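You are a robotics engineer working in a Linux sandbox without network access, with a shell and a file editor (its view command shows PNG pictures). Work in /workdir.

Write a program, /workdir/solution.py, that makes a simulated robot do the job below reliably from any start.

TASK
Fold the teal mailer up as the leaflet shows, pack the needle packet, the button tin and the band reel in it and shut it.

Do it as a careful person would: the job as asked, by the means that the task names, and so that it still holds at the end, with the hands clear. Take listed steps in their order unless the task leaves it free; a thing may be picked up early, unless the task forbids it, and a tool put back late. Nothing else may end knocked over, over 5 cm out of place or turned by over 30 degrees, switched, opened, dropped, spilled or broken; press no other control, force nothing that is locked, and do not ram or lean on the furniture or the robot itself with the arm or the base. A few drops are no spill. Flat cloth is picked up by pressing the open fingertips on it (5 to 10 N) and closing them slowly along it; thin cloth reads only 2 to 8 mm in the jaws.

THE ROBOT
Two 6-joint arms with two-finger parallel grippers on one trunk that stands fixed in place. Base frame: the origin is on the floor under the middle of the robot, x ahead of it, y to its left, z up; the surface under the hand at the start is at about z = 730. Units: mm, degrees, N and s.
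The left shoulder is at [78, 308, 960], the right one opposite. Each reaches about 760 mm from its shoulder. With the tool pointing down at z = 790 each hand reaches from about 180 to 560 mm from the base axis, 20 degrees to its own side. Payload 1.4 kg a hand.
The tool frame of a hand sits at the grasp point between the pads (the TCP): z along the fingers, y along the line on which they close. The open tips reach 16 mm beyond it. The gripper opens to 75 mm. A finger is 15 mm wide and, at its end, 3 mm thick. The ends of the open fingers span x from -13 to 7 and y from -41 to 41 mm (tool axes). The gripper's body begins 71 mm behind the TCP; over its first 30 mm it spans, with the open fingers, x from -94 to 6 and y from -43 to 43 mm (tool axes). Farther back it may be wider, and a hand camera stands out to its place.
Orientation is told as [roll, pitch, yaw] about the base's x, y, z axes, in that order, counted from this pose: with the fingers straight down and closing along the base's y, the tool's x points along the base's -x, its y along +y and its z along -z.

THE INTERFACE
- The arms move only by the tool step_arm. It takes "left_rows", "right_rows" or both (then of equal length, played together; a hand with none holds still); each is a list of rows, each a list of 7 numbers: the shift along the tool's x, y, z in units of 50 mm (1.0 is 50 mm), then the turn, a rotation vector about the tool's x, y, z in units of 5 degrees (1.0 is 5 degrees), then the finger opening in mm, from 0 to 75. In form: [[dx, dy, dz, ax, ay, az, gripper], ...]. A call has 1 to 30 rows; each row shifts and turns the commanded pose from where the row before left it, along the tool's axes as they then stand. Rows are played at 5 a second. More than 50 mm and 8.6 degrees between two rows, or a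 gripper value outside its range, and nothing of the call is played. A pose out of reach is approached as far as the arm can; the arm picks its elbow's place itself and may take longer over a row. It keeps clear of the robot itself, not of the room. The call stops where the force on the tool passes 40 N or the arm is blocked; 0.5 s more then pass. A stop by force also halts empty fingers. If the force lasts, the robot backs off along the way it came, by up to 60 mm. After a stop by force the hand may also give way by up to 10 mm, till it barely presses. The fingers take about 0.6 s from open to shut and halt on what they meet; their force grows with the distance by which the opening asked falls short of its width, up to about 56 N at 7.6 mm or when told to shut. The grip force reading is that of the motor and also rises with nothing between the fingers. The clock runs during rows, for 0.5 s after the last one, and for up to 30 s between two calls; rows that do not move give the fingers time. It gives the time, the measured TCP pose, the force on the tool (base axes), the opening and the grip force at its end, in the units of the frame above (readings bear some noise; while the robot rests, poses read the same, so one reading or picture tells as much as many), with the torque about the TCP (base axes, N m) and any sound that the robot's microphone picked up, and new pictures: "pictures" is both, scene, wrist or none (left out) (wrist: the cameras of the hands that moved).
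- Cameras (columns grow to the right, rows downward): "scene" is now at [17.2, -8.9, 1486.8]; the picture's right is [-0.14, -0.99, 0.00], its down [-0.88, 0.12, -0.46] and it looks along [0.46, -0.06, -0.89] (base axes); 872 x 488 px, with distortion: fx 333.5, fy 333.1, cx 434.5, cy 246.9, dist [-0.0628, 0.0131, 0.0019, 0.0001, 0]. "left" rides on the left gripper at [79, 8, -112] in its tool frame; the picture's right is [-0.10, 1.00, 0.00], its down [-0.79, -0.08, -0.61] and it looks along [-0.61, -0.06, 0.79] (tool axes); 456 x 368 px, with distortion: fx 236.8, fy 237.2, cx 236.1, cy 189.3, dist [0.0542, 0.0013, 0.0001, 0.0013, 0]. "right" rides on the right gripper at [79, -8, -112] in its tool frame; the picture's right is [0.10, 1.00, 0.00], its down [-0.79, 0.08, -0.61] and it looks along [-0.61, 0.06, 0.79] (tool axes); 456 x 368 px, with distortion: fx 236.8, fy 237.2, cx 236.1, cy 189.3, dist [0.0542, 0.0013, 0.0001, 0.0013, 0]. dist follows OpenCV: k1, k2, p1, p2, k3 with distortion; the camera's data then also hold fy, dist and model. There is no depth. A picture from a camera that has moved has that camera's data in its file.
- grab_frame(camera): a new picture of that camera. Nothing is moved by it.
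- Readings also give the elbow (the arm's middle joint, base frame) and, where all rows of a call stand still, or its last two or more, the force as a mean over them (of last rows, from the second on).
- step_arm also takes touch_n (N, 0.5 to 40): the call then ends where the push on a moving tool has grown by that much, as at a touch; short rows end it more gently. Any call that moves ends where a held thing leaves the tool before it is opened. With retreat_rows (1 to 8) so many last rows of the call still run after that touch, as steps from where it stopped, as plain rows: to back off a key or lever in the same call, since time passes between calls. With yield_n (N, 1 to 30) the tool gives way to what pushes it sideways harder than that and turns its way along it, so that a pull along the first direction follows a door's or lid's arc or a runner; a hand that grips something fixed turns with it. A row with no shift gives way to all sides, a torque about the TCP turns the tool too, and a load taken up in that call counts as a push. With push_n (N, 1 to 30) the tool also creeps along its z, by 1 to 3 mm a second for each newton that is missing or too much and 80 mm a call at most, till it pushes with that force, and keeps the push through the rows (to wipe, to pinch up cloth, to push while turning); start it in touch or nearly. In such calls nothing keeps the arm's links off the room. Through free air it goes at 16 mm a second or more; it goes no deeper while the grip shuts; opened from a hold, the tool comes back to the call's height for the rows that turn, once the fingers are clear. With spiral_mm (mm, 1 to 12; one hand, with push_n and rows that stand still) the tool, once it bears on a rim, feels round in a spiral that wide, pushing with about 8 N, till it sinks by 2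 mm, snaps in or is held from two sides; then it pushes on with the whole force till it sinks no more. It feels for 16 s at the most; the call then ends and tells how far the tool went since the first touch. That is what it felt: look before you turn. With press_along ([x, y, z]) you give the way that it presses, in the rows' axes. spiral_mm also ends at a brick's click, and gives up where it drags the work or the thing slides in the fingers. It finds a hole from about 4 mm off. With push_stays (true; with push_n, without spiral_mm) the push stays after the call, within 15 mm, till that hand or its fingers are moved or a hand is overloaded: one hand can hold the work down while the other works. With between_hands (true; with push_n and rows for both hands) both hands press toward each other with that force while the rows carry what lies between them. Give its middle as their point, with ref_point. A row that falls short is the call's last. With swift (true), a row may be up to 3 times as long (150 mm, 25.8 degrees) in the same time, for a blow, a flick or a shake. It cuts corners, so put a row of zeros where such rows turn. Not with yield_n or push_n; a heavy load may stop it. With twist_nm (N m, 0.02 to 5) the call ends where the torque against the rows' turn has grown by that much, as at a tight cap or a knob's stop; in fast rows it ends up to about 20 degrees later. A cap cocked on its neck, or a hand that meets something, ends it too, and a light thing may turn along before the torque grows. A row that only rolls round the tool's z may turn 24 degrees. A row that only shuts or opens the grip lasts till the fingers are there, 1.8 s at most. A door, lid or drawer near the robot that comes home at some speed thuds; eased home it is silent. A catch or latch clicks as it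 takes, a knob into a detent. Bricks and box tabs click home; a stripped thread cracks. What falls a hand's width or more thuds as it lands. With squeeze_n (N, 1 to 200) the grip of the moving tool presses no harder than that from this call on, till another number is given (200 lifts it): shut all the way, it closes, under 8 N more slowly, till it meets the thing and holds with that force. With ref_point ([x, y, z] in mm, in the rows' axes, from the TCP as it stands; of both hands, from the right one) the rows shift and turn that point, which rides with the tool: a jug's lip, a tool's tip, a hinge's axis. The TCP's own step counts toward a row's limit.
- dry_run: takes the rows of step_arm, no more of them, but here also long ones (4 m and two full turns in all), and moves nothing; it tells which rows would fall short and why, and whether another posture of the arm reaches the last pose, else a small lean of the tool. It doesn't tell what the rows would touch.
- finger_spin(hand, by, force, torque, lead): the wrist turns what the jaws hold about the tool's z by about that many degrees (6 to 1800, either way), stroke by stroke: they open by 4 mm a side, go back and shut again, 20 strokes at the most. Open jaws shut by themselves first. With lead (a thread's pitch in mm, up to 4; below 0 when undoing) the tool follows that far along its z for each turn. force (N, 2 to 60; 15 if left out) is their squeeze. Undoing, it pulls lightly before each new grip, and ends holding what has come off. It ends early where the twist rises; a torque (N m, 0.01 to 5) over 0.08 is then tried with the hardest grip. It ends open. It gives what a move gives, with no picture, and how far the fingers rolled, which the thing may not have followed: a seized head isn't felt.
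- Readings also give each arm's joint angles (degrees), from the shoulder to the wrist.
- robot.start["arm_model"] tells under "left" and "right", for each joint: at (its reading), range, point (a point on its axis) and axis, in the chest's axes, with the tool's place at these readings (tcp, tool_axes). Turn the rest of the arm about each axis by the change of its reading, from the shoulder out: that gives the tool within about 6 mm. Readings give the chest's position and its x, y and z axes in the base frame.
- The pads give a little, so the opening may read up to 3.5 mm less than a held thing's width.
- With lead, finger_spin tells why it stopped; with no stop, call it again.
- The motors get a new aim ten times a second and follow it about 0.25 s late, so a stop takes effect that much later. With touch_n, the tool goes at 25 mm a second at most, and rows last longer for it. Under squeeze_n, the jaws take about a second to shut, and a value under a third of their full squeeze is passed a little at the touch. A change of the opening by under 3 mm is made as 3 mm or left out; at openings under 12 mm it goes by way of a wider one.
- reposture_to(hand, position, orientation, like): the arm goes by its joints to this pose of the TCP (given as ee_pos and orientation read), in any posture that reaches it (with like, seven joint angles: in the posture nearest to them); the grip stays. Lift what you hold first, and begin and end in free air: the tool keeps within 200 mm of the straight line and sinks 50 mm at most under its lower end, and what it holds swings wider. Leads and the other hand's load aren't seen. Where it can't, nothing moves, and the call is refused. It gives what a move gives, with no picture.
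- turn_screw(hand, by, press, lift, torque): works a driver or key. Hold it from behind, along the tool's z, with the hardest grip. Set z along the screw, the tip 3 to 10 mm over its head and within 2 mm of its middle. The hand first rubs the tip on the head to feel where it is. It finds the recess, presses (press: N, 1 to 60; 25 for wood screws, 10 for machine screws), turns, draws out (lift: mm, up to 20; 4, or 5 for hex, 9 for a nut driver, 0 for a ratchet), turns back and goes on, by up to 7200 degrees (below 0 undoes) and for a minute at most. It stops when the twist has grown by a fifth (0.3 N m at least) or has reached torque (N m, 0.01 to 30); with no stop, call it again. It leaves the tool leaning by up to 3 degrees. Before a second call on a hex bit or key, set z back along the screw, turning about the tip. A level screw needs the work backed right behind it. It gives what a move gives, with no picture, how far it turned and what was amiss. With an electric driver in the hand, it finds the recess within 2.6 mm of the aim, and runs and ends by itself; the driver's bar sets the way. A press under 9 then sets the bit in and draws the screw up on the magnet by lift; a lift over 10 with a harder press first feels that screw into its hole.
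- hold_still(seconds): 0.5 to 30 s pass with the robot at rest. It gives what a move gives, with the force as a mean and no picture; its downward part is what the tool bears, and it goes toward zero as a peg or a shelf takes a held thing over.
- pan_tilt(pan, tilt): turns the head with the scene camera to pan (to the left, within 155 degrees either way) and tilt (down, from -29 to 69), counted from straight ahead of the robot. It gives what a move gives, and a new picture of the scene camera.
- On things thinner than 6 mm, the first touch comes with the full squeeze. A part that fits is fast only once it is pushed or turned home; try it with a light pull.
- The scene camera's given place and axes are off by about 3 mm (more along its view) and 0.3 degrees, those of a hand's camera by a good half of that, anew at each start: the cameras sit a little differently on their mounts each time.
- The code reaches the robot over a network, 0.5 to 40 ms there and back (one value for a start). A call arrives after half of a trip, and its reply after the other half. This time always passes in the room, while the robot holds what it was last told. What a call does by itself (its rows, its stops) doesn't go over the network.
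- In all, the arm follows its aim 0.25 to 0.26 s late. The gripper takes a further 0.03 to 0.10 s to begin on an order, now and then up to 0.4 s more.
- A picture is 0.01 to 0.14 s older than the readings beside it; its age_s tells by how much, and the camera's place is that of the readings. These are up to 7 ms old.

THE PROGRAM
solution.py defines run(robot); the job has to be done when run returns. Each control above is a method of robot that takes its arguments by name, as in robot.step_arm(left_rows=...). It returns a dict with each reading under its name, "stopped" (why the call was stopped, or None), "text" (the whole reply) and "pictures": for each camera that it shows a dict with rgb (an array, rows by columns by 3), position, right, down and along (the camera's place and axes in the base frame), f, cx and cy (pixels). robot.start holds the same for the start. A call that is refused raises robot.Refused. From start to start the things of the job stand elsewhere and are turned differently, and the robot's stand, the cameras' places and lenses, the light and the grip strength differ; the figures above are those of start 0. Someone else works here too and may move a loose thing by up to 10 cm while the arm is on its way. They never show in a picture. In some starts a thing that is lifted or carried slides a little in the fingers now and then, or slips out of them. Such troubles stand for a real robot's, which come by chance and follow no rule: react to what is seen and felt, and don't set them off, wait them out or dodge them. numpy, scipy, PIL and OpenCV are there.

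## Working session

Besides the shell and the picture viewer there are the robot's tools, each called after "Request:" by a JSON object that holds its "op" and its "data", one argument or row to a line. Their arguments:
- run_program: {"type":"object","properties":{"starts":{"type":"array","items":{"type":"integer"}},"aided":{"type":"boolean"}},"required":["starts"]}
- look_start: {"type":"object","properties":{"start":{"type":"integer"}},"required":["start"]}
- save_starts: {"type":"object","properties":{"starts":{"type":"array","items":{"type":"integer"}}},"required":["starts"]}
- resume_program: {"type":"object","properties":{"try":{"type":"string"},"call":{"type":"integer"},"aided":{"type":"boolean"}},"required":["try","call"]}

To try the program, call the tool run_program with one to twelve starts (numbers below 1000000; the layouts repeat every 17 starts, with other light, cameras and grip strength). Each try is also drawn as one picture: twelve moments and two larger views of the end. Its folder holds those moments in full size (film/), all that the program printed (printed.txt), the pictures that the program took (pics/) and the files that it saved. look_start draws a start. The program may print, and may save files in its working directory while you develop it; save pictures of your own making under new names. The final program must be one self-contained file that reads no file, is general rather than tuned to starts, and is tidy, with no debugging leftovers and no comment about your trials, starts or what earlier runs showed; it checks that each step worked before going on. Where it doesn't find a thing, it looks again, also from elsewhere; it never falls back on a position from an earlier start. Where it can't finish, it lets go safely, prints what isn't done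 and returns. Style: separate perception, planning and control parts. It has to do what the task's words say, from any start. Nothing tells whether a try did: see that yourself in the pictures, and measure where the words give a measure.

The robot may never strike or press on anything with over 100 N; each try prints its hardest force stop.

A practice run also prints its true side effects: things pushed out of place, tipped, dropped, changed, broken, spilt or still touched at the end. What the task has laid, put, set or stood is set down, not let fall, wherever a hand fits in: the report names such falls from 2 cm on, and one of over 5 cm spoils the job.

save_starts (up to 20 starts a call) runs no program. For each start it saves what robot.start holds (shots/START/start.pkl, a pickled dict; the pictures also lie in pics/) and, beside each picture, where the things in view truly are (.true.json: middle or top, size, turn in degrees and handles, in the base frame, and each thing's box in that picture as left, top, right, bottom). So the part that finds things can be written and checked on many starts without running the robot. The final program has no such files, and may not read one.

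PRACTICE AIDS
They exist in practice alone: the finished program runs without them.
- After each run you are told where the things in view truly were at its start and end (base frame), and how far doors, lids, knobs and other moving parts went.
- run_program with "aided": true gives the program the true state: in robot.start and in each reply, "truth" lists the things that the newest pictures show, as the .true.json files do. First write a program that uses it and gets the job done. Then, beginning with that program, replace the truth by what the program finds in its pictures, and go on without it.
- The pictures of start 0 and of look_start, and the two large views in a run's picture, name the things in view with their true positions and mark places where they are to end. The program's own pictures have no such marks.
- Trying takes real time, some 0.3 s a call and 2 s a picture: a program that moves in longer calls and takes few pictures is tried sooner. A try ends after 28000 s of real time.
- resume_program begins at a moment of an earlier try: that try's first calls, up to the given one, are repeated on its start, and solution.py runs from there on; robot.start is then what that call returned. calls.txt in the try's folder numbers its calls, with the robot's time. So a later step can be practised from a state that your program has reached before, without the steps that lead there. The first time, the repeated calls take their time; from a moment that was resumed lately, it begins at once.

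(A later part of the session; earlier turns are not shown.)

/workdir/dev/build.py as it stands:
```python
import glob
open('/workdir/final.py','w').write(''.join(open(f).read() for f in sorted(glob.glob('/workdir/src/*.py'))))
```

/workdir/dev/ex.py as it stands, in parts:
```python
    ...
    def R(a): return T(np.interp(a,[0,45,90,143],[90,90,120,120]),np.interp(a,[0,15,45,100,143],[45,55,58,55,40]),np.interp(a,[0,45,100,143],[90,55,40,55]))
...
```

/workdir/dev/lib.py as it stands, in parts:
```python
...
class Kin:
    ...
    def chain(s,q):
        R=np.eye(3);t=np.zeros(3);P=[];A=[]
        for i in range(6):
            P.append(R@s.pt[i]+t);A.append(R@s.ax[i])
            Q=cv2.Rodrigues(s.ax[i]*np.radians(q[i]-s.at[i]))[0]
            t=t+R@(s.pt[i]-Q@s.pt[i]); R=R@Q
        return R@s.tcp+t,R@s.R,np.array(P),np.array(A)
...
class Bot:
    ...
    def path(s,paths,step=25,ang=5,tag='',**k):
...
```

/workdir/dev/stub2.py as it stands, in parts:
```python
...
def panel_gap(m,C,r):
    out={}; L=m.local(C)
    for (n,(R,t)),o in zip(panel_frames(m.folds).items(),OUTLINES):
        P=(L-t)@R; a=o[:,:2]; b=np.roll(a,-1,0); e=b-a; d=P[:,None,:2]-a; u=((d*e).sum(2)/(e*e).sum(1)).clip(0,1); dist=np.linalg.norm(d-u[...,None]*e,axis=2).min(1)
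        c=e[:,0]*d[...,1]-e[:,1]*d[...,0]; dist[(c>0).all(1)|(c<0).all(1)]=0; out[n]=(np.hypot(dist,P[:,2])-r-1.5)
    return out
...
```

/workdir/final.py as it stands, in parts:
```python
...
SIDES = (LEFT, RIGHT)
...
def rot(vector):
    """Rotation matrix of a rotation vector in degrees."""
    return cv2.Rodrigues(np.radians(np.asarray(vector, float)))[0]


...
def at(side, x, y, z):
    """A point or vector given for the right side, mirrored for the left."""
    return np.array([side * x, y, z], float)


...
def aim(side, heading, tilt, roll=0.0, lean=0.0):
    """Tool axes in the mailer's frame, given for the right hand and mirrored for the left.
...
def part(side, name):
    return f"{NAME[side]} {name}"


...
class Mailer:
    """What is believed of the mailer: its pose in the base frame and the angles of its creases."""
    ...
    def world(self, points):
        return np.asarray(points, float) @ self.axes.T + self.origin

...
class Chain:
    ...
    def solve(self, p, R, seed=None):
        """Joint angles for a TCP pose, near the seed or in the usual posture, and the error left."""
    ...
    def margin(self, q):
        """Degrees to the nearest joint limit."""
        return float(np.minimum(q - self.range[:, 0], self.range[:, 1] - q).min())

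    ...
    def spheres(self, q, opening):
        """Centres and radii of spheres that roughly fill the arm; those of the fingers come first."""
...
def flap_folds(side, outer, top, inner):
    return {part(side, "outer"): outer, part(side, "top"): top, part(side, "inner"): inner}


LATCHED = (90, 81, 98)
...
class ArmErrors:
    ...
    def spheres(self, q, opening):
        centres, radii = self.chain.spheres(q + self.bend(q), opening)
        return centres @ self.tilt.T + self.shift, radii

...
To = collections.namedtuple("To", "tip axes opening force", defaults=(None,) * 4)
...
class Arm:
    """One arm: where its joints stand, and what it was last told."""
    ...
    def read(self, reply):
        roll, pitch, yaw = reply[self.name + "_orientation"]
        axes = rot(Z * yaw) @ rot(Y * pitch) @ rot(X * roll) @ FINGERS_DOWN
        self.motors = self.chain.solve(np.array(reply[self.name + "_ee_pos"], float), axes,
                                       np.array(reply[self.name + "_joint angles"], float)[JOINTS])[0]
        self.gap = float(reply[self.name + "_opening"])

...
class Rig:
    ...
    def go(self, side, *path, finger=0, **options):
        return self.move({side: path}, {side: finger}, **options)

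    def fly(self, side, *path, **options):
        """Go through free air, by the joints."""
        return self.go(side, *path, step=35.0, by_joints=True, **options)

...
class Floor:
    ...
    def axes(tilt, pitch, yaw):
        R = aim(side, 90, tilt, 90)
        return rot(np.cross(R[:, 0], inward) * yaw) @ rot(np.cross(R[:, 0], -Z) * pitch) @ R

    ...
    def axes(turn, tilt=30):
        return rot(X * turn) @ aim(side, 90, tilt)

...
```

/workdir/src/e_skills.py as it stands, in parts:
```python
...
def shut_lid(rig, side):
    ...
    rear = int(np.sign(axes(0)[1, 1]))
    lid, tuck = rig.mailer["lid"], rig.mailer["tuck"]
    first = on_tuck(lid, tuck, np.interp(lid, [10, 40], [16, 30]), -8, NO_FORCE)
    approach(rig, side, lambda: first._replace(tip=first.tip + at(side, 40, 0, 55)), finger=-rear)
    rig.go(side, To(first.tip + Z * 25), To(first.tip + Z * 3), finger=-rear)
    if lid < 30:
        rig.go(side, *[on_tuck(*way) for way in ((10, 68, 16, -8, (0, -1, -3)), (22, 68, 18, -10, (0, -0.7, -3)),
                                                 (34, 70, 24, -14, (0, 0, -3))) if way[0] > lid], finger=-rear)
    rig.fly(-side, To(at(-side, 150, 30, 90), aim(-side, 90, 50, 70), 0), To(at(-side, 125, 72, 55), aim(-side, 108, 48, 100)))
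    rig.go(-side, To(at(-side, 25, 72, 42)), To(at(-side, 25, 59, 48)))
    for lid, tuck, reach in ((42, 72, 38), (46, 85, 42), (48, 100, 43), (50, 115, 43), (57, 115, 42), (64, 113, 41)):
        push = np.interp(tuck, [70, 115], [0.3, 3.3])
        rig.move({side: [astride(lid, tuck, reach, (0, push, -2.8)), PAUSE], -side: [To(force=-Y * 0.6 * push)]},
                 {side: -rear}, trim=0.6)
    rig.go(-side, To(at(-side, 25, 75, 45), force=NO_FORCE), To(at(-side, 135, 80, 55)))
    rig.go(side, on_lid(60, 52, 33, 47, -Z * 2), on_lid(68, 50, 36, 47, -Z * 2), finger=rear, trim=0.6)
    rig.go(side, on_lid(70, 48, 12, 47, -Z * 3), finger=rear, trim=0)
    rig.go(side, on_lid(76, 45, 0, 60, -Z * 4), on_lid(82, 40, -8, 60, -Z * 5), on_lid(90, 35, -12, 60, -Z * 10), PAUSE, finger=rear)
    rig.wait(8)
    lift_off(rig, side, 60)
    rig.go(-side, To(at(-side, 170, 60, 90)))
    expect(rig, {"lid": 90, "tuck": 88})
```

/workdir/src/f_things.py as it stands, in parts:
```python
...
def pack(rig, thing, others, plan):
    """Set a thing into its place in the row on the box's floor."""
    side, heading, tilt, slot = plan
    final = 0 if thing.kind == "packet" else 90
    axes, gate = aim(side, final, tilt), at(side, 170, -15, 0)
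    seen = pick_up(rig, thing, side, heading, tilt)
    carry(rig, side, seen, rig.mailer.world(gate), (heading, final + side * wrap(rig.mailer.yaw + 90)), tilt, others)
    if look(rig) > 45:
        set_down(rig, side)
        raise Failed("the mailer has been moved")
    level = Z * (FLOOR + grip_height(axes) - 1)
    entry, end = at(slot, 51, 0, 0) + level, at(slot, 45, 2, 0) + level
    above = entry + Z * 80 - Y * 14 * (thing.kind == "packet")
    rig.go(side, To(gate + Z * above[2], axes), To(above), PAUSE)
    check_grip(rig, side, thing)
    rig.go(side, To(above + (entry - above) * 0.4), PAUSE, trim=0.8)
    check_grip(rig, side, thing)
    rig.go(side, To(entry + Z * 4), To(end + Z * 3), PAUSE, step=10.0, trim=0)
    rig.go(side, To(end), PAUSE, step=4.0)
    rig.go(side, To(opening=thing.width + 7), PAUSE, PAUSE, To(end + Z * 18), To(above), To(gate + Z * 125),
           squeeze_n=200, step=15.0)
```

```bash
cd /workdir; cat src/b_perception.py src/b_things.py
```

```text
# --------------------------------------------------------------------------- perception

FINGER_HULL = [(9, -2, 18), (9, 5, 18), (-7, -2, 18), (-7, 5, 18), (9, -2, -68), (12, 26, -62), (9, 22, -85),
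               (-85, -2, -62), (-85, 26, -62)]
PALM_HULL = [(x, y, z) for x, z in ((10, -65), (-98, -65), (25, -100)) for y in (-48, 48)]


class View:
    """An undistorted picture with its camera, and a map of how teal each pixel is."""

    def __init__(self, picture, position, axes):
        self.K = np.array([[picture["f"], 0, picture["cx"]], [0, picture.get("fy", picture["f"]), picture["cy"]],
                           [0, 0, 1.0]])
        self.position, self.axes = position, axes
        rgb = np.asarray(picture["rgb"], np.float32)
        self.size = rgb.shape[1], rgb.shape[0]
        maps = cv2.initUndistortRectifyMap(self.K, np.array(picture.get("dist", [0] * 5), float), None, self.K,
                                           self.size, cv2.CV_32FC1)
        self.rgb = cv2.remap(rgb, *maps, cv2.INTER_CUBIC).clip(0, 255)
        self.clear = cv2.erode(cv2.remap(np.ones(rgb.shape[:2], np.uint8), *maps, cv2.INTER_NEAREST),
                               np.ones((5, 5), np.uint8), borderValue=0)
        smooth = cv2.GaussianBlur(self.rgb, (0, 0), 0.5)
        cyan = (smooth[..., 1] + smooth[..., 2]) / 2
        chroma = cyan - smooth[..., 0]
        purity = ((chroma / (cyan + smooth[..., 0] + 10) - 0.06) / 0.3).clip(0, 1)
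        nearby = cv2.dilate(chroma * (purity > 0.7), np.ones((5, 5), np.uint8))
        self.teal = np.maximum(purity ** 2, np.where(nearby > 15, chroma / np.maximum(nearby, 15), 0).clip(0, 1))

    def in_camera(self, points):
        return (np.asarray(points, float) - self.position) @ self.axes

    def pixels(self, in_camera):
        image = in_camera @ self.K.T
        return image[..., :2] / np.maximum(image[..., 2:], 1e-3)

    def project(self, points):
        return self.pixels(self.in_camera(points))

    def on_plane(self, pixel, height):
        ray = self.axes @ np.linalg.solve(self.K, [*pixel, 1.0])
        return self.position + ray * (height - self.position[2]) / ray[2]

    def hide(self, centres, radii):
        """Mark what lies behind these spheres as unseen."""
        centres = self.in_camera(centres)
        for centre, pixel, radius in zip(centres, self.pixels(centres), radii):
            if centre[2] > radius + 10 and np.abs(pixel).max() < 3000:
                size = self.K[0, 0] * radius * norm(centre) / centre[2] ** 2
                cv2.circle(self.clear, tuple(int(round(c)) for c in pixel), int(size + 1), 0, -1)

    def hide_gripper(self, p, R, opening):
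        """Mark what lies behind the fingers and the palm of a gripper with this TCP pose as unseen."""
        fingers = [[(x, f * (opening / 2 + y), z) for x, y, z in FINGER_HULL] for f in (-1, 1)]
        for hull in (*fingers, PALM_HULL):
            corners = self.in_camera(np.array(hull) @ R.T + p)
            if corners[:, 2].min() > 5:
                cv2.fillConvexPoly(self.clear, cv2.convexHull(self.pixels(corners).clip(-3000, 3000).astype(np.int32)), 0)

    def from_above(self, image, height, grid):
        """The image laid out on a level plane; rows run along the base's x, columns along its y."""
        pixels = self.project(np.dstack([*grid, np.full_like(grid[0], height)])).astype(np.float32)
        return cv2.remap(image.astype(np.float32), pixels[..., 0], pixels[..., 1], cv2.INTER_LINEAR)


def told_pose(picture):
    """The camera's place and axes as the robot tells them."""
    u, _, vt = np.linalg.svd(np.array([picture["right"], picture["down"], picture["along"]], float).T)
    return np.array(picture["position"], float), u @ vt


def _outline_pieces(length=6.0):
    """Short pieces of all panel outlines: panel number, both ends, and whether the card is cut there."""
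    creases = {name: [PANELS[name][1:3]] * (PANELS[name][0] is not None)
               + [child[1:3] for child in PANELS.values() if child[0] == name] for name in PANELS}
    pieces = []
    for number, (name, (_, _, _, outline)) in enumerate(PANELS.items()):
        outline = np.array(outline, float)
        for a, b in zip(outline, np.roll(outline, -1, 0)):
            ends = np.linspace(a, b, max(1, round(norm(b - a) / length)) + 1)
            cut = not any(abs((a - p) @ d) + abs((b - p) @ d) < 0.1 for p, d in creases[name])
            pieces += [(number, *p, 0, *q, 0, cut) for p, q in zip(ends, ends[1:])
                       if not (name == "front" and cut and abs(p[0] + q[0]) / 2 < THUMB_NOTCH)]
    pieces = np.array(pieces, float)
    return pieces[:, 0].astype(int), pieces[:, 1:4], pieces[:, 4:7], pieces[:, 7] > 0


PIECE_PANEL, PIECE_START, PIECE_END, PIECE_CUT = _outline_pieces()
PANEL_NAMES = list(PANELS)
OUTLINES = [np.c_[np.array(panel[3], float), np.zeros(len(panel[3]))] for panel in PANELS.values()]


def panels_in_camera(view, mailer):
    """Axes and origins of all panels in the camera's frame."""
    frames = list(panel_frames(mailer.folds).values())
    return (view.axes.T @ mailer.axes @ np.array([R for R, _ in frames]),
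            view.in_camera(mailer.world([t for _, t in frames])))


def place_pieces(frames, flat):
    return np.einsum("nij,nj->ni", frames[0][PIECE_PANEL], flat) + frames[1][PIECE_PANEL]


def unhidden(frames, points):
    """Which of the pieces' points (camera frame) no other panel covers."""
    seen = points[:, 2] > 30
    for number, (R, t, outline) in enumerate(zip(*frames, OUTLINES)):
        share = (t @ R[:, 2]) / (points @ R[:, 2] + 1e-9)
        hit = (points * share[:, None] - t) @ R[:, :2]
        edges = np.roll(outline, -1, 0) - outline
        sides = hit @ np.array([-edges[:, 1], edges[:, 0]]) - (outline[:, 1] * edges[:, 0] - outline[:, 0] * edges[:, 1])
        inside = (sides > 0).all(1) | (sides < 0).all(1)
        seen &= ~(inside & (share > 0) & ((1 - share) * points[:, 2] > 2.5) & (PIECE_PANEL != number))
    return seen


def clip_near(polygon, near=25.0):
    kept = []
    for a, b in zip(polygon, np.roll(polygon, -1, 0)):
        if a[2] > near:
            kept.append(a)
        if (a[2] > near) != (b[2] > near):
            kept.append(a + (b - a) * (near - a[2]) / (b[2] - a[2]))
    return np.array(kept)


def draw_mailer(view, mailer, zoom=3):
    """The teal map the mailer would give, each piece's lift to its near face, and which pieces show."""
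    frames = panels_in_camera(view, mailer)
    facing = -HALF_CARD * np.sign(np.einsum("ni,ni->n", frames[0][:, :, 2], frames[1]))
    canvas = np.zeros((view.size[1] * zoom, view.size[0] * zoom), np.uint8)

    def fill(polygon, value):
        corners = ((view.pixels(polygon) + 0.5) * zoom - 0.5).clip(-20000, 20000)
        cv2.fillConvexPoly(canvas, (corners * 16).round().astype(np.int32), value, shift=4)

    for R, t, outline, lift in zip(*frames, OUTLINES, facing):
        for face in (lift, 0.0):
            polygon = clip_near((outline + Z * face) @ R.T + t)
            if len(polygon) > 2:
                fill(polygon, 255)
    lift = facing[PIECE_PANEL, None] * Z
    middle = (PIECE_START + PIECE_END) / 2
    seen = unhidden(frames, place_pieces(frames, middle + lift))
    quads = np.stack([place_pieces(frames, flat) for flat in
                      (PIECE_START + lift, PIECE_END + lift, PIECE_END - lift, PIECE_START - lift)], 1)
    outward = np.cross(PIECE_END - PIECE_START, Z)
    outward *= np.sign(np.einsum("ni,ni->n", outward, middle - np.array([o.mean(0) for o in OUTLINES])[PIECE_PANEL]))[:, None]
    toward = np.einsum("ni,ni->n", place_pieces(frames, middle + outward) - quads.mean(1), quads.mean(1)) < 0
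    for quad in quads[seen & PIECE_CUT & toward]:
        fill(quad, 0)
    return cv2.resize(canvas, view.size, interpolation=cv2.INTER_AREA).astype(np.float32) / 255, lift, seen


class Edges:
    """The mailer's visible edges, each sought in the picture along its normal within `reach` pixels."""

    def __init__(self, view, mailer, reach):
        self.view = view
        self.drawn, lift, seen = draw_mailer(view, mailer)
        self.flat = (PIECE_START + PIECE_END) / 2 + lift
        frames = panels_in_camera(view, mailer)
        pixel = view.pixels(place_pieces(frames, self.flat))
        along = view.pixels(place_pieces(frames, PIECE_END + lift)) - pixel
        length = np.linalg.norm(along, axis=1, keepdims=True) + 1e-9
        self.normal = along[:, ::-1] * [1, -1] / length
        step = max(0.5, reach / 10)
        half, shifts = 6, int(round(reach / step))

        def profiles(image, count, blur=0.0):
            image = cv2.GaussianBlur(image, (0, 0), blur) if blur else image
            spots = pixel[:, None] + np.arange(-count, count + 1)[:, None] * step * self.normal[:, None]
            spots = spots.clip(-9999, 9999).astype(np.float32)
            return cv2.remap(image, spots[..., 0], spots[..., 1], cv2.INTER_LINEAR)

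        expected = profiles(self.drawn, half, np.hypot(0.7, step * 0.7))
        expected -= expected.mean(1, keepdims=True)
        power = (expected ** 2).sum(1)
        windows = np.lib.stride_tricks.sliding_window_view
        found = windows(profiles(view.teal, half + shifts, step * 0.7), 2 * half + 1, 1)
        found = found - found.mean(2, keepdims=True)
        product = np.einsum("nsk,nk->ns", found, expected)
        match = product / np.sqrt((power[:, None] + 1e-6) * ((found ** 2).sum(2) + 0.08 * power[:, None] + 0.01))
        clear = windows(profiles(view.clear.astype(np.float32), half + shifts), 2 * half + 1, 1)[..., 2:-2].min(2) > 0.5
        best = (np.where(clear, match, -1) - 0.08 * np.linspace(-1, 1, 2 * shifts + 1) ** 2).argmax(1)
        inner = best.clip(1, 2 * shifts - 1)
        before, peak, after = (match[np.arange(len(best)), inner + k] for k in (-1, 0, 1))
        self.shift = (inner - shifts + (0.5 * (after - before) / np.maximum(2 * peak - before - after, 1e-3))
                      .clip(-1, 1)) * step
        self.target, self.length = pixel + self.shift[:, None] * self.normal, 2 * length[:, 0]
        self.expected = seen & (power > 0.06) & clear[:, shifts] & (length[:, 0] > 0.4)
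        self.found = self.expected & (peak > 0.7) & (best == inner)
        self.weight = np.sqrt((power * length[:, 0]).clip(0, 1))[self.found]

    def share(self):
        """The pixels of edge that each piece stands for; pieces that fall on one another share theirs."""
        target, length, share = self.target[self.expected], self.length[self.expected], np.zeros(len(self.length))
        width = np.maximum(length, 2.0)[:, None]
        crowd = np.exp(-0.5 * ((target[:, None] - target) ** 2).sum(2) / width ** 2) @ length / (2.5 * width[:, 0])
        share[self.expected] = length / np.maximum(crowd, 1)
        return share

    def misses(self, mailer):
        """How many pixels each edge that was found lies from where this mailer would have it."""
        pixel = self.view.pixels(place_pieces(panels_in_camera(self.view, mailer), self.flat))
        return ((pixel - self.target) * self.normal).sum(1)[self.found]


def agreement(views, mailer, names=PANEL_NAMES):
    """How many edge pieces of these panels should show, and the share of them that is in its place."""
    chosen = np.isin(PIECE_PANEL, [PANEL_NAMES.index(name) for name in names])
    expected = in_place = 0
    for edges in (Edges(view, mailer, 2.5) for view in views):
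        expected += (chosen & edges.expected).sum()
        in_place += (chosen & edges.found & (np.abs(edges.shift) < 1.3)).sum()
    return int(expected), in_place / max(1, expected)


def fit_mailer(views, mailer, spread, reaches=(8, 4, 2.5, 2.5)):
    """Refine the values named in `spread` (name: prior deviation); gives the mailer and the information."""
    names, sigma = list(spread), np.array(list(spread.values()), float)
    prior = np.array([mailer[name] for name in names])
    values, information = prior.copy(), np.diag(sigma ** -2)

    def with_values(v):
        return mailer.but(dict(zip(names, v)))

    for reach in reaches:
        edges = [Edges(view, with_values(values), reach) for view in views]
        sureness = np.concatenate([e.weight for e in edges])
        if len(sureness) < 8:
            break
        nudged = [with_values(values + d) for d in np.vstack([np.zeros(len(names)), 0.1 * np.eye(len(names))])]
        misses, *others = [np.concatenate([e.misses(m) for e in edges]) for m in nudged]
        slope = (np.array(others) - misses).T / 0.1
        step = np.zeros(len(names))
        for scale in reach * np.array([1.0, 0.5, 0.3, 0.2, 0.2]):
            weight = (sureness / (1 + ((misses + slope @ step) / scale) ** 2) / max(0.5, reach / 5)) ** 2
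            information = slope.T @ (slope * weight[:, None]) + np.diag(sigma ** -2)
            step = -np.linalg.solve(information, slope.T @ (weight * misses) + (values - prior) / sigma ** 2)
        values = values + step
    return with_values(values), information


def table_grid(cell):
    return np.meshgrid(np.arange(60.0, 900, cell), np.arange(-640.0, 640, cell), indexing="ij")


def search_mailer(view, mailer, turns, distance, cell=5.0):
    """The pose, within a distance and these turns of the given one, whose outline fits the teal best."""
    grid = table_grid(cell)
    seen = view.from_above((2 * view.teal - 1) * view.clear, TABLE, grid)
    reach = int(distance / cell)
    seen = cv2.copyMakeBorder(seen, reach, reach, reach, reach, cv2.BORDER_CONSTANT, value=0)
    best = (-np.inf, mailer)
    for turn in turns:
        turned = mailer.but(yaw=mailer.yaw + turn)
        drawn = view.from_above(draw_mailer(view, turned, 1)[0], TABLE, grid)
        _, score, _, (column, row) = cv2.minMaxLoc(cv2.matchTemplate(seen, drawn, cv2.TM_CCORR))
        if score > best[0]:
            best = (score, turned.but(x=mailer["x"] + (row - reach) * cell, y=mailer["y"] + (column - reach) * cell))
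    return best[1]


def likeness(views, mailer):
    """How well a mailer explains the views: edges found, less edges missed and teal out of place."""
    total = 0.0
    for view in views:
        edges = Edges(view, mailer, 3.0)
        near = edges.found * (1 - 0.1 * edges.shift ** 2)
        total += (2 * near - edges.expected) @ edges.share() - 0.5 * (view.clear * (edges.drawn - view.teal) ** 2).sum()
    return total


def locate_mailer(views, mailer, creases, scans):
    """The mailer's pose and these creases' angles.

    Each scan is a list of changes to the angles; the likeliest change of each is where the fit begins.
    """
    pose = {"x": 8, "y": 8, "yaw": 4}
    spread = {**pose, **dict.fromkeys([*creases, *(name for scan in scans for name in scan[0])], 4)}

    def fitted(guess):
        guess = fit_mailer(views, guess, pose, (6, 3))[0]
        for scan in scans:
            guess = max((guess.but(change) for change in scan), key=lambda m: likeness(views, m))
        return fit_mailer(views, guess, spread, (4, 2.5, 2.5))[0]

    best = fitted(mailer)
    if agreement(views, best)[1] < 0.6:
        moved = fitted(search_mailer(views[0], mailer, range(-32, 33, 4), 130))
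        best = max(best, moved, key=lambda m: likeness(views, m))
    return best


def angles(name, low, high):
    """A scan of one crease."""
    return [{name: angle} for angle in np.arange(low, high + 1, 3.5)]


def wall_angles(wall):
    """A scan of the front or back wall; folding it right over bends both its ears outward."""
    return [{wall: angle, part(LEFT, wall + " ear"): ear, part(RIGHT, wall + " ear"): ear}
            for angle in np.arange(0, 106, 3.5) for ear in ((0, -15, -30) if angle > 70 else (0,))]


def flap_folds(side, outer, top, inner):
    return {part(side, "outer"): outer, part(side, "top"): top, part(side, "inner"): inner}


LATCHED = (90, 81, 98)


def flap_angles(side):
    """A scan of a side flap: flat, raised, rolled and sprung back, or latched."""
    states = [(outer, 0, 0) for outer in range(0, 66, 4)]
    states += itertools.product((42, 50, 58, 66, 78, 90), (15, 35, 55, 75), (10, 40, 62, 80))
    return [flap_folds(side, *state) for state in states + [LATCHED]]


THING_HEIGHT = 16.0
DISC_RADIUS = 25.5
PACKET_HALF = np.array([37.5, 18.0])


class Thing(collections.namedtuple("Thing", "kind place yaw")):
    """The packet or one of the two discs (tin, reel): the middle of its foot, and the packet's long axis."""

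    @property
    def radius(self):
        return norm(PACKET_HALF) if self.kind == "packet" else DISC_RADIUS

    @property
    def width(self):
        return 2 * (PACKET_HALF[1] if self.kind == "packet" else DISC_RADIUS)


def grid_around(centre, reach, cell):
    return np.meshgrid(*[c + np.arange(-reach, reach + cell, cell) for c in centre[:2]], indexing="ij")


def outline_score(image, clear, cell, points, normals, step):
    """For each grid cell, how much of an outline centred there has a drop of `step` in the image across it."""
    def shifted(layer, by):
        return cv2.warpAffine(layer, np.float32([[1, 0, -by[1] / cell], [0, 1, -by[0] / cell]]), layer.shape[::-1])

    total = np.zeros_like(image)
    for point, normal in zip(points, normals):
        drop = shifted(image, point - 2.5 * normal) - shifted(image, point + 2.5 * normal)
        total += np.tanh(drop / step) * (shifted(clear, point + 2.5 * normal) > 0.9)
    return total / len(points)


def peak_middle(score, grid, cell):
    """The best score, and the middle of its peak."""
    row, column = np.unravel_index(score.argmax(), score.shape)
    near = np.hypot(grid[0] - grid[0][row, column], grid[1] - grid[1][row, column]) < 4 + cell
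    weight = np.maximum(score - score.max() + 0.1, 0) * near
    return float(score.max()), np.array([(axis * weight).sum() / weight.sum() for axis in grid])


def find_discs(view, grid, floor=TABLE, least=0.72):
    """Round white tops of the discs' size that bear print, the clearest first."""
    cell = grid[0][1, 0] - grid[0][0, 0]
    rgb = np.log(view.from_above(view.rgb, floor + THING_HEIGHT, grid) + 10)
    clear = view.from_above(view.clear, floor + THING_HEIGHT, grid)
    normals = np.array([rot(Z * angle)[:2, 0] for angle in range(0, 360, 12)])
    score = outline_score(rgb[..., :2].mean(2), clear, cell, DISC_RADIUS * normals, normals, 0.08)
    discs = []
    while score.max() > least:
        _, place = peak_middle(score, grid, cell)
        distance = np.hypot(grid[0] - place[0], grid[1] - place[1])
        red, green, blue = rgb[(distance < DISC_RADIUS - 4) & (clear > 0.9)].T
        if len(red) > 20:
            white = abs(np.median(red - green)) < 0.15 and np.median(red - blue) < 0.4
            bright = np.median(green) > np.percentile(rgb[..., 1][clear > 0.9], 30)
            printed = np.ptp(np.percentile(green, [8, 75])) > 0.05 and np.ptp(np.percentile(red - green, [20, 92])) > 0.018
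            if white and bright and printed:
                discs.append(Thing("disc", np.r_[place, floor], 0.0))
        score[distance < 1.7 * DISC_RADIUS] = 0
    return discs


def find_packet(view, grid, floor=TABLE):
    """The yellow box with its white label, or None."""
    cell = grid[0][1, 0] - grid[0][0, 0]
    red, green, blue = np.moveaxis(view.from_above(view.rgb, floor + THING_HEIGHT, grid), 2, 0)
    clear = view.from_above(view.clear, floor + THING_HEIGHT, grid)
    yellow = (((np.minimum(red, 1.3 * green) - blue) / (red + blue + 20) - 0.15) / 0.2).clip(0, 1) * (red > green) * clear
    patches = cv2.dilate((yellow > 0.5).astype(np.uint8), np.ones((3, 3), np.uint8))
    count, _, stats, middles = cv2.connectedComponentsWithStats(patches)
    best = (0.5, None)
    for label in [n for n in range(1, count) if 500 < stats[n, cv2.CC_STAT_AREA] * cell ** 2 < 9000]:
        column, row = middles[label].round().astype(int)
        half = int(75 / cell)
        window = np.s_[max(0, row - half):row + half, max(0, column - half):column + half]
        local = [axis[window] for axis in grid]
        top = np.array([grid[0][row, column], grid[1][row, column], floor + THING_HEIGHT])
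        foot = view.on_plane(view.project(top - Z * THING_HEIGHT), top[2])[:2] - top[:2]

        def fit(yaw):
            points, normals = packet_outline(yaw, foot)
            return (*peak_middle(outline_score(yellow[window], clear[window], cell, points, normals, 0.5), local, cell), yaw)

        yaw = max(map(fit, range(0, 180, 8)), key=lambda f: f[0])[2]
        fits = [fit(yaw + turn) for turn in np.arange(-8, 8.1, 2)]
        score, place, _ = max(fits, key=lambda f: f[0])
        if score > best[0]:
            yaw = np.average([f[2] for f in fits], weights=[max(0.0, f[0] - score + 0.06) for f in fits])
            best = (score, Thing("packet", np.r_[place, floor], yaw))
    return best[1]


def packet_outline(yaw, foot):
    """Points and normals of the packet's outline on the plane of its top, where its foot is seen shifted."""
    points, normals = [], []
    for quarter in range(4):
        normal, along = rot(Z * (yaw + 90 * quarter))[:2, :2].T
        depth, length = PACKET_HALF[::(-1) ** quarter]
        for u in np.linspace(4 - length, length - 4, int(length / 4.5)):
            points.append(normal * depth + along * u + foot * (foot @ normal > 0))
            normals.append(normal)
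    return np.array(points), np.array(normals)


def leaflet_foot(view, blank):
    """How far ahead the leaflet stands: a little short of the nearest teal that is not the blank's."""
    grid = table_grid(4.0)
    own = cv2.dilate(view.from_above(draw_mailer(view, blank, 1)[0], TABLE, grid), np.ones((9, 9), np.uint8))
    other = (view.from_above(view.teal * view.clear, TABLE, grid) > 0.6) & (own < 0.1) & (np.abs(grid[1]) < 350)
    other = cv2.erode(other.astype(np.uint8), np.ones((5, 5), np.uint8)) * (grid[0] > 520)
    return grid[0][other > 0].min(initial=900.0) - 25
```

```bash
cd /workdir; cat > /tmp/r1.py <<'E'
import sys,pickle; sys.path.insert(0,'/workdir')
from final import *
np.set_printoptions(precision=0,suppress=True,linewidth=200)
st=pickle.load(open('/workdir/shots/14/start.pkl','rb'))
arm=Arm(st,1)
def q(x,tip,axes,side=1):
    m=Mailer(x=x,yaw=-90); R=m.axes@axes; p=m.world(tip)-R[:,2]*16
    qq,e=arm.chain.solve(p,R); return qq,round(e,1),round(arm.chain.margin(qq))
for x in (385,412,440):
  print(x)
  for a in [(108,48,100),(100,48,100),(95,48,90),(100,55,100),(95,55,70),(100,40,100)]:
    print(a,[q(x,t,aim(1,*a))[2] for t in [(125,72,55),(25,72,42),(25,59,48),(135,80,55),(170,60,90)]],q(x,(135,80,55),aim(1,*a))[0])
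E
python3 /tmp/r1.py; grep -n "def shut" -A45 dev/ex.py | head -90
```

```text
385
(108, 48, 100) [19, 31, 35, 15, 12] [ 5. 70. 51. 73. 44. -9.]
(100, 48, 100) [34, 41, 41, 31, 25] [ 4. 62. 67. 57. 42.  1.]
(95, 48, 90) [40, 42, 42, 40, 33] [ 4. 57. 75. 48. 42. -1.]
(100, 55, 100) [31, 33, 33, 27, 20] [ 3. 66. 63. 61. 36. -3.]
(95, 55, 70) [33, 35, 35, 33, 31] [  4.  58.  76.  49.  35. -23.]
(100, 40, 100) [36, 45, 47, 33, 28] [ 6. 59. 69. 55. 50.  5.]
412
(108, 48, 100) [8, 17, 25, -3, 2] [ 5. 87. 16. 91. 44. -9.]
(100, 48, 100) [27, 40, 40, 22, 18] [ 4. 70. 51. 66. 42.  1.]
(95, 48, 90) [37, 41, 41, 33, 27] [ 4. 64. 62. 55. 42. -2.]
(100, 55, 100) [23, 33, 33, 18, 13] [ 2. 75. 46. 70. 36. -3.]
(95, 55, 70) [33, 35, 35, 33, 25] [  3.  64.  63.  55.  35. -23.]
(100, 40, 100) [29, 37, 40, 25, 22] [ 6. 66. 54. 63. 50.  5.]
440
(108, 48, 100) [-3, 6, 9, -6, -11] [ 5. 91.  9. 94. 44. -9.]
(100, 48, 100) [14, 26, 33, 0, 8] [ 4. 92.  7. 88. 42.  1.]
(95, 48, 90) [28, 41, 41, 23, 20] [ 4. 73. 43. 65. 42. -2.]
(100, 55, 100) [8, 28, 33, 7, 1] [ 2. 85. 26. 81. 36. -3.]
(95, 55, 70) [28, 34, 34, 23, 18] [  3.  73.  44.  65.  35. -23.]
(100, 40, 100) [18, 22, 30, 11, 13] [ 6. 79. 28. 77. 50.  4.]
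210:def shut(b,s,x=-20):
211-    h=hand(s); A0=dict(b.A); R=Ts(s,25,45,70)
212-    P=lambda L,t,o=4:on({**A0,'Lid':L,'Tk':t},'Tk',s*x,259,o)
213-    def F(L,t):
214-        Jm=np.array([P(L+1,t,0)-P(L,t,0),P(L,t+1,0)-P(L,t,0)])[:,1:]*180/np.pi
215-        return np.r_[0,np.linalg.solve(Jm,[150*min(1,L/14),145*np.clip((t-55)/45,0,1)])]
216-    b.go(h,(V(s,120,-70,190),R,0),(P(0,50,25),),step=30,ang=7)
217-    for q in([(0,55),(3,70),(8,82)],[(20,92),(30,99)],[(40,106),(48,111)],[(55,113)],[(60,112)],[(65,109)]):
218-        b.go(h,*[(P(L,t),R,0,F(L,t)) for L,t in q],step=15,pic='both',adapt=.6*(q[0][0]>0),A={**A0,'Lid':q[-1][0],'Tk':q[-1][1]} if len(q)==1 else None)
219-def wall_hold(b,s,F=8):
220-    h=hand(s); R=Ts(s,0,45,0); p=V(s,89.5,-22,38)
221-    b.go(h,(p+V(s,10,-45,55),R,36),step=30,ang=7); b.go(h,(p+V(s,0,-30,35),),(p,),step=15); b.go(h,(None,None,0),A=None); b.go(h,(None,None,None,-Z*F),pic='both',A=None)
222-def wall_free(b,s):
223-    h=hand(s); p,R=b.tip(h,0,True); b.go(h,(None,None,None,Z*0),A=None); b.go(h,(None,None,36),(None,),(p+V(s,0,-35,42),),(p+V(s,60,-35,50),),step=20,A=None)
224-def tuck_hold(b,s,t=55,F=5):
225-    h=hand(s); R=Rx(t)@Ts(s,90,68,0); P=on({**b.A,'Tk':t},'Tk',s*50,248)
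226-    b.go(h,(P-R[:,2]*70,R,50),step=30,ang=7); b.go(h,(P,),step=20,pic='wrist'); b.go(h,(None,None,0),A=None)
227-    b.go(h,(None,None,None,-Z*F),A=None,pic='scene')
228-def tuck_free(b,s):
229-    h=hand(s); p,R=b.tip(h,0,True); b.go(h,(None,None,None,Z*0),A=None); b.go(h,(None,None,40),(None,),(p-R[:,2]*75,),A=None)
230-
231-def tuck2(b,s,top=105,x=38,y=267,fmax=13,ff=1.2):
232-    h,o=hand(s),hand(-s); A0=dict(b.A); R=Ts(s,90,52,15); p0=b.tip(o)[0]; sh=np.zeros(3)
233-    P=lambda t,out=5,x=x:on({**A0,'Tk':t},'Tk',s*x,y,out)+sh
234-    N=lambda t:P(t,0)-P(t,1)
235-    b.go(h,(P(10,8,155)-Z*15,R,0),(P(-20,8,125),),(P(-20,8),),step=30,ang=7)
236-    u=-5;F=3;U=np.arange(-30,top+20,.5)
237-    for i in range(14):
238-        un=min(u+18,top); um=(u+un)/2
239-        b.move({h:[(P(t),R,0,N(t)*F) for t in(um,un)],o:[(None,None,None,-Z*8-N(t)*[0,1,0]*F*ff) for t in(um,un)]},step=20,ang=7,pic='scene',A=None)
240-        sh=(b.tip(o)[0]-p0)*[1,2,0]
241-        p=b.tip(h)[0]; u=un if stub(b) else U[np.linalg.norm(np.array([P(t) for t in U])-p,axis=1).argmin()]
242-        F=float(np.clip(b.force(h,0,1)@N(u),0,fmax)); Pr('   u',u,'F',round(F,1),'sh',sh,'tip',p,'r',np.linalg.norm((p-on(A0,'Tk',0,221.5)-sh)[1:]).round())
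243-        if u>=top-4: break
244-    wait(b,8)
245-    b.move({h:[(P(a),R,0,Z*0) for a in(80,60,40)],o:[(None,None,None,-Z*8)]},A=None); b.A={**A0,'Tk':55}; b.go(h,(P(40,8,150),),pic='scene')
246-
247-def SR(s,th,phi=30): return Rx(th)@Ts(s,90,phi,0)
248-def crease_lid(b,s,top=72,t=66):
249-    h=hand(s); A0=dict(b.A); R=lambda L:SR(s,np.interp(L,[0,60],[-8,5]),np.interp(L,[0,60],[42,30])); f=-int(np.sign(R(0)[1,1]))
250-    P=lambda L,o=1.5:on({**A0,'Lid':L,'Tk':t},'Tk',s*5,238,o)
251-    def N(L): d=unit(P(L+1)-P(L)); return unit(d*.6-Z*np.interp(L,[0,50],[1,.5]))*np.interp(L,[0,30],[1.5,1])
252-    b.go(h,(P(0,45)+V(s,60,0,0),R(0),75),f=f,step=30,ang=7,joint=1); b.go(h,(P(0,30),),(P(0,3),),f=f,pic='both')
253-    ok=track(b,h,P,R,N,0,top,12,2.5,fmax=7,g=75,f=f,pic='both')
254-    wait(b,8); b.go(h,*[(P(L),R(L),75,Z*0) for L in(65,55,45,35)],(P(35)+Z*25,),f=f,A=None,pic='both'); b.A={**A0,'Lid':43}
255-def straddle(b,s,L,t,r=44,phi=30):
--
258:def shut2(b,s,x=-15):
259-    h,o=hand(s),hand(-s); A0=dict(b.A); f=-int(np.sign(SR(s,0)[1,1])); sh=np.zeros(3)
260-    def pose(L,t,r,g=None,th=None):
261-        A={**A0,'Lid':L,'Tk':t}; p=on(A,'Tk',s*x,221.5+r,1.5); d=on(A,'Lid',s*x,221.5-r,1.5)-p
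262-        return p+sh,SR(s,np.degrees(np.arctan2(d[2],d[1])) if th is None else th,np.interp(L,[0,50],[42,30])),g or min(75,np.linalg.norm(d))
263-    b.go(h,(pose(0,66,16,75,-8)[0]+V(s,40,0,45),SR(s,-8,42),75),f=f,step=30,ang=7,joint=1); b.go(h,(pose(0,66,16)[0]+Z*25,),(pose(0,66,16)[0]+Z*3,),f=f)
264-    b.go(h,(*pose(10,68,16,75,-8),[0,-1,-3]),(*pose(22,68,18,75,-10),[0,-.7,-3]),(*pose(34,70,24,75,-14),[0,0,-3]),f=f,pic='both',A=None)
265-    backstop(b,-s,25); b.go(o,(V(-s,25,59,48),),A=None); y0=b.tip(o)[0][1]
266-    for L,t,r in((42,72,38),(46,85,42),(48,100,43),(50,115,43),(50,115,43),(57,115,42),(64,113,41)):
267-        Fy=np.interp(t,[70,115],[.3,3.3])
268-        b.move({h:[(*pose(L,t,r),[0,Fy,-2.8]),(None,)],o:[(None,None,None,-Y*Fy*.6)]},f={h:f},pic='both',A=None,adapt=.6); Pr(b.tip(h,f)[0],b.tip(h,f)[0]-b.tip(h,f,1)[0],b.force(h,f))
269:def shut3(b,s,x=-15):
270-    h,o=hand(s),hand(-s); A0=dict(b.A); f=int(np.sign(SR(s,0)[1,1]))
271-    P=lambda L,r:on({**A0,'Lid':L},'Lid',s*x,221.5-r,1.5); N=lambda L:Rx(L)@-Y
272-    b.go(o,(V(-s,25,75,45),None,None,Z*0),(V(-s,135,80,55),),A=None)
273-    b.go(h,(P(60,52),SR(s,33),47,-Z*2),(P(68,50),SR(s,36),47,-Z*2),f=f,pic='both',A=None,adapt=.6)
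274-    b.go(h,(P(68,48),SR(s,15),54,N(68)*3),f=f,pic='both',A=None,keep=1)
275-    b.go(h,(P(72,45),SR(s,0),75,N(72)*4),f=f,pic='both',A=None,keep=1)
276-    b.go(h,(P(82,40),SR(s,0),75,N(82)*5),f=f,pic='both',A=None)
277-    b.go(h,(P(90,35),SR(s,-8),75,N(90)*10),f=f,pic='both',A=None)
278-    b.go(h,(None,None,None,Z*0),(P(90,35)+Z*40,),f=f,pic='both',A=None); wait(b,10); b.look()
```

```bash
cd /workdir; python3 - <<'E'
import re
p='src/e_skills.py'; s=open(p).read()
s=s.replace("aim(-side, 108, 48, 100)","aim(-side, 101, 48, 100)").replace("rig.go(-side, To(at(-side, 170, 60, 90)))","rig.fly(-side, To(at(-side, 180, 40, 100), aim(-side, 90, 50, 70)))")
open(p,'w').write(s)
p='src/f_things.py'; s=open(p).read()
s=s.replace("at(side, 170, -15, 0)","at(side, 190, -15, 0)")
open(p,'w').write(s)
E
python3 dev/build.py; time ALL=1 python3 dev/stub2.py 4 99 14 2
```

```text
14 409 853; 2 399 838; 
hold_front_wall:1491 shut_on_card:1257 r:front=-4@0/1s14 l:front=-5@0/1s14
hold_front_wall:1493 slide_held:1406 r:front=-4@0/3s14
fold_till:1990 hold_front_wall:1494 r:front=-3@0/6s14 l:front=-4@0/6s14
fold_till:1992 let_go_of_card:1264 r:front=-3@0/6s14 l:front=-3@0/6s14 r:lid=-4@5/6s14 r:tuck=-5@0/6s14 r:right wing=-4@5/6s14 l:lid=-4@5/6s14 l:tuck=-5@0/6s14 l:left wing=-4@5/6s14
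hold_lid:1509 approach:1239 r:joint=5@14/15s14
hold_lid:1511 shut_on_card:1257 r:lid=-2@0/1s14 r:tuck=-2@0/1s14 r:right wing=-2@0/1s14 l:lid=-2@0/1s14 l:tuck=-2@0/1s14 l:left wing=-2@0/1s14
fold_till:1990 hold_lid:1512 r:lid=-7@0/7s14 r:tuck=-4@0/8s14 r:right wing=-7@6/7s14 l:lid=-4@6/7s14 l:tuck=-5@0/7s14 l:left wing=-4@6/7s14
<lambda>:2000 fold_ear:1534 l:joint=3@18/19s14 r:joint=2@18/19s14
roll_flap:1600 get_under_flap:1570 r:lid=-4@5/10s14 r:tuck=-5@0/10s14 r:right wing=-4@5/10s14 l:lid=-4@5/10s14 l:tuck=-5@0/10s14 l:left wing=-4@5/10s14
roll_flap:1600 get_under_flap:1572 r:tuck=-5@2/10s14 r:right wing=-4@9/10s14 r:lid=-4@9/10s14 l:tuck=-5@2/10s14 l:left wing=-4@9/10s14 l:lid=-4@9/10s14
roll_flap:1608 latch_flap:1617 l:left front ear=1@4/5s14 r:right front ear=1@4/5s14
roll_flap:1608 latch_flap:1620 l:left front ear=1@3/12s14 r:right front ear=1@3/12s14
roll_flap:1608 latch_flap:1621 l:left front ear=1@6/7s14 r:right front ear=1@6/7s14
roll_flap:1608 latch_flap:1622 l:left front ear=1@5/6s14 r:right front ear=1@5/6s14
pack:1816 carry:1782 r:right wing=2@15/18s14
pack:2031 pack:1825 r:tuck=-9@1/3s14 l:tuck=-9@1/3s14
pack:2031 pack:1827 r:tuck=-29@2/7s14 r:lid=2@6/7s14 l:tuck=-29@2/7s14 l:lid=2@6/7s14
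pack:2031 pack:1828 r:lid=-1@1/2s14 r:tuck=-27@1/2s14 l:lid=-1@1/2s14 l:tuck=-27@1/2s14
pack:2031 pack:1829 r:back=2@2/20s14 r:lid=-3@4/20s14 r:tuck=-27@3/20s14 r:right wing=2@11/20s14 l:back=2@2/20s14 l:lid=-3@4/20s14 l:tuck=-27@3/20s14 l:left wing=2@11/20s14
fold_till:1991 fold_wing:1685 l:left wing=2@1/2s14 r:right wing=2@1/2s14
shut:2054 shut_lid:1725 l:tuck=-1@3/7s14 l:lid=-1@6/7s14
shut:2054 shut_lid:1731 l:lid=-5@0/3s14 l:tuck=-13@0/3s14
shut:2054 shut_lid:1735 l:tuck=2@3/4s14
shut:2054 shut_lid:1736 l:tuck=-13@5/9s14
shut_lid:1738 lift_off:1253 l:tuck=-9@7/10s14
fold_till:1991 fold_tuck:1659 r:joint=5@1/2s2
real	0m22.071s
user	0m22.085s
sys	0m0.060s
```

```bash
cd /workdir; cat > /tmp/r2.py <<'E'
import sys,pickle; sys.path.insert(0,'/workdir'); sys.path.insert(0,'/workdir/dev')
from final import *
from stub2 import panel_gap
np.set_printoptions(precision=0,suppress=True,linewidth=200)
st=pickle.load(open('/workdir/shots/14/start.pkl','rb'))
arm=Arm(st,1)
F={'back':90,'front':90,**flap_folds(1,*LATCHED),**flap_folds(-1,*LATCHED),**{part(s,w+' ear'):90 for s in SIDES for w in('front','back')}}
def gaps(x,tip,axes,op):
    m=Mailer(x=x,yaw=-90,**F); R=m.axes@axes; p=m.world(tip)-R[:,2]*16
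    q,e=arm.chain.solve(p,R); C,r=arm.chain.spheres(q,op)
    g=panel_gap(m,C,r); return {k:round(v.min()) for k,v in g.items() if k in('front','back','lid','tuck','right inner','left inner','right wing','right top')},round(arm.chain.margin(q))
for h,t,l,X_,y in [(90,10,0,45,2),(90,10,10,45,9),(90,10,15,45,14),(90,10,18,45,16),(90,20,15,45,14),(90,0,15,45,14),(80,15,12,45,12),(75,20,10,45,12),(70,20,8,45,10),(100,10,15,45,14),(90,25,15,-45,14),(90,35,15,-45,14),(90,25,10,-45,9),(90,45,10,-45,9)]:
    print(h,t,l,X_,y,*gaps(412,(X_,y,7+25*np.sin(np.radians(l))),rot(X*l)@aim(1,h,t),58))
for t,y in [(31,2),(25,2),(28,8),(35,10)]:
    print('packet',t,y,*gaps(412,(0,y,8),aim(1,0,t),43))
E
python3 /tmp/r2.py
```

```text
90 10 0 45 2 {'front': 7, 'back': 3, 'lid': 0, 'tuck': -31, 'left inner': 56, 'right wing': 19, 'right top': 22, 'right inner': 22} 50
90 10 10 45 9 {'front': 1, 'back': 8, 'lid': 5, 'tuck': -6, 'left inner': 54, 'right wing': 21, 'right top': 21, 'right inner': 21} 63
90 10 15 45 14 {'front': 0, 'back': 6, 'lid': 6, 'tuck': 6, 'left inner': 53, 'right wing': 22, 'right top': 21, 'right inner': 21} 66
90 10 18 45 16 {'front': -1, 'back': 4, 'lid': 8, 'tuck': 15, 'left inner': 52, 'right wing': 23, 'right top': 21, 'right inner': 21} 66
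90 20 15 45 14 {'front': 0, 'back': 6, 'lid': 6, 'tuck': 6, 'left inner': 73, 'right wing': 13, 'right top': 9, 'right inner': 9} 63
90 0 15 45 14 {'front': 0, 'back': 6, 'lid': 6, 'tuck': 6, 'left inner': 34, 'right wing': 33, 'right top': 33, 'right inner': 33} 58
80 15 12 45 12 {'front': 0, 'back': 8, 'lid': 1, 'tuck': -1, 'left inner': 59, 'right wing': 13, 'right top': 16, 'right inner': 16} 71
75 20 10 45 12 {'front': 0, 'back': 6, 'lid': -5, 'tuck': -3, 'left inner': 68, 'right wing': 9, 'right top': 7, 'right inner': 7} 68
70 20 8 45 10 {'front': 0, 'back': 6, 'lid': -10, 'tuck': -6, 'left inner': 67, 'right wing': 11, 'right top': 4, 'right inner': 4} 69
100 10 15 45 14 {'front': -3, 'back': 6, 'lid': 6, 'tuck': 8, 'left inner': 57, 'right wing': 27, 'right top': 14, 'right inner': 14} 57
90 25 15 -45 14 {'front': 0, 'back': 6, 'lid': 5, 'tuck': 12, 'left inner': 19, 'right wing': 35, 'right top': 12, 'right inner': 12} 71
90 35 15 -45 14 {'front': 2, 'back': 5, 'lid': 4, 'tuck': 10, 'left inner': 32, 'right wing': 29, 'right top': -10, 'right inner': -8} 69
90 25 10 -45 9 {'front': 0, 'back': 8, 'lid': 4, 'tuck': -1, 'left inner': 20, 'right wing': 33, 'right top': 11, 'right inner': 11} 70
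90 45 10 -45 9 {'front': 2, 'back': 2, 'lid': 2, 'tuck': -3, 'left inner': 38, 'right wing': 31, 'right top': -4, 'right inner': -4} 58
packet 31 2 {'front': 12, 'back': 40, 'lid': 6, 'tuck': 31, 'left inner': 41, 'right wing': 40, 'right top': 41, 'right inner': 41} 67
packet 25 2 {'front': 19, 'back': 33, 'lid': -5, 'tuck': 10, 'left inner': 41, 'right wing': 37, 'right top': 41, 'right inner': 41} 67
packet 28 8 {'front': 22, 'back': 31, 'lid': -6, 'tuck': 14, 'left inner': 41, 'right wing': 37, 'right top': 41, 'right inner': 41} 69
packet 35 10 {'front': 16, 'back': 35, 'lid': 6, 'tuck': 36, 'left inner': 41, 'right wing': 40, 'right top': 41, 'right inner': 41} 64
```

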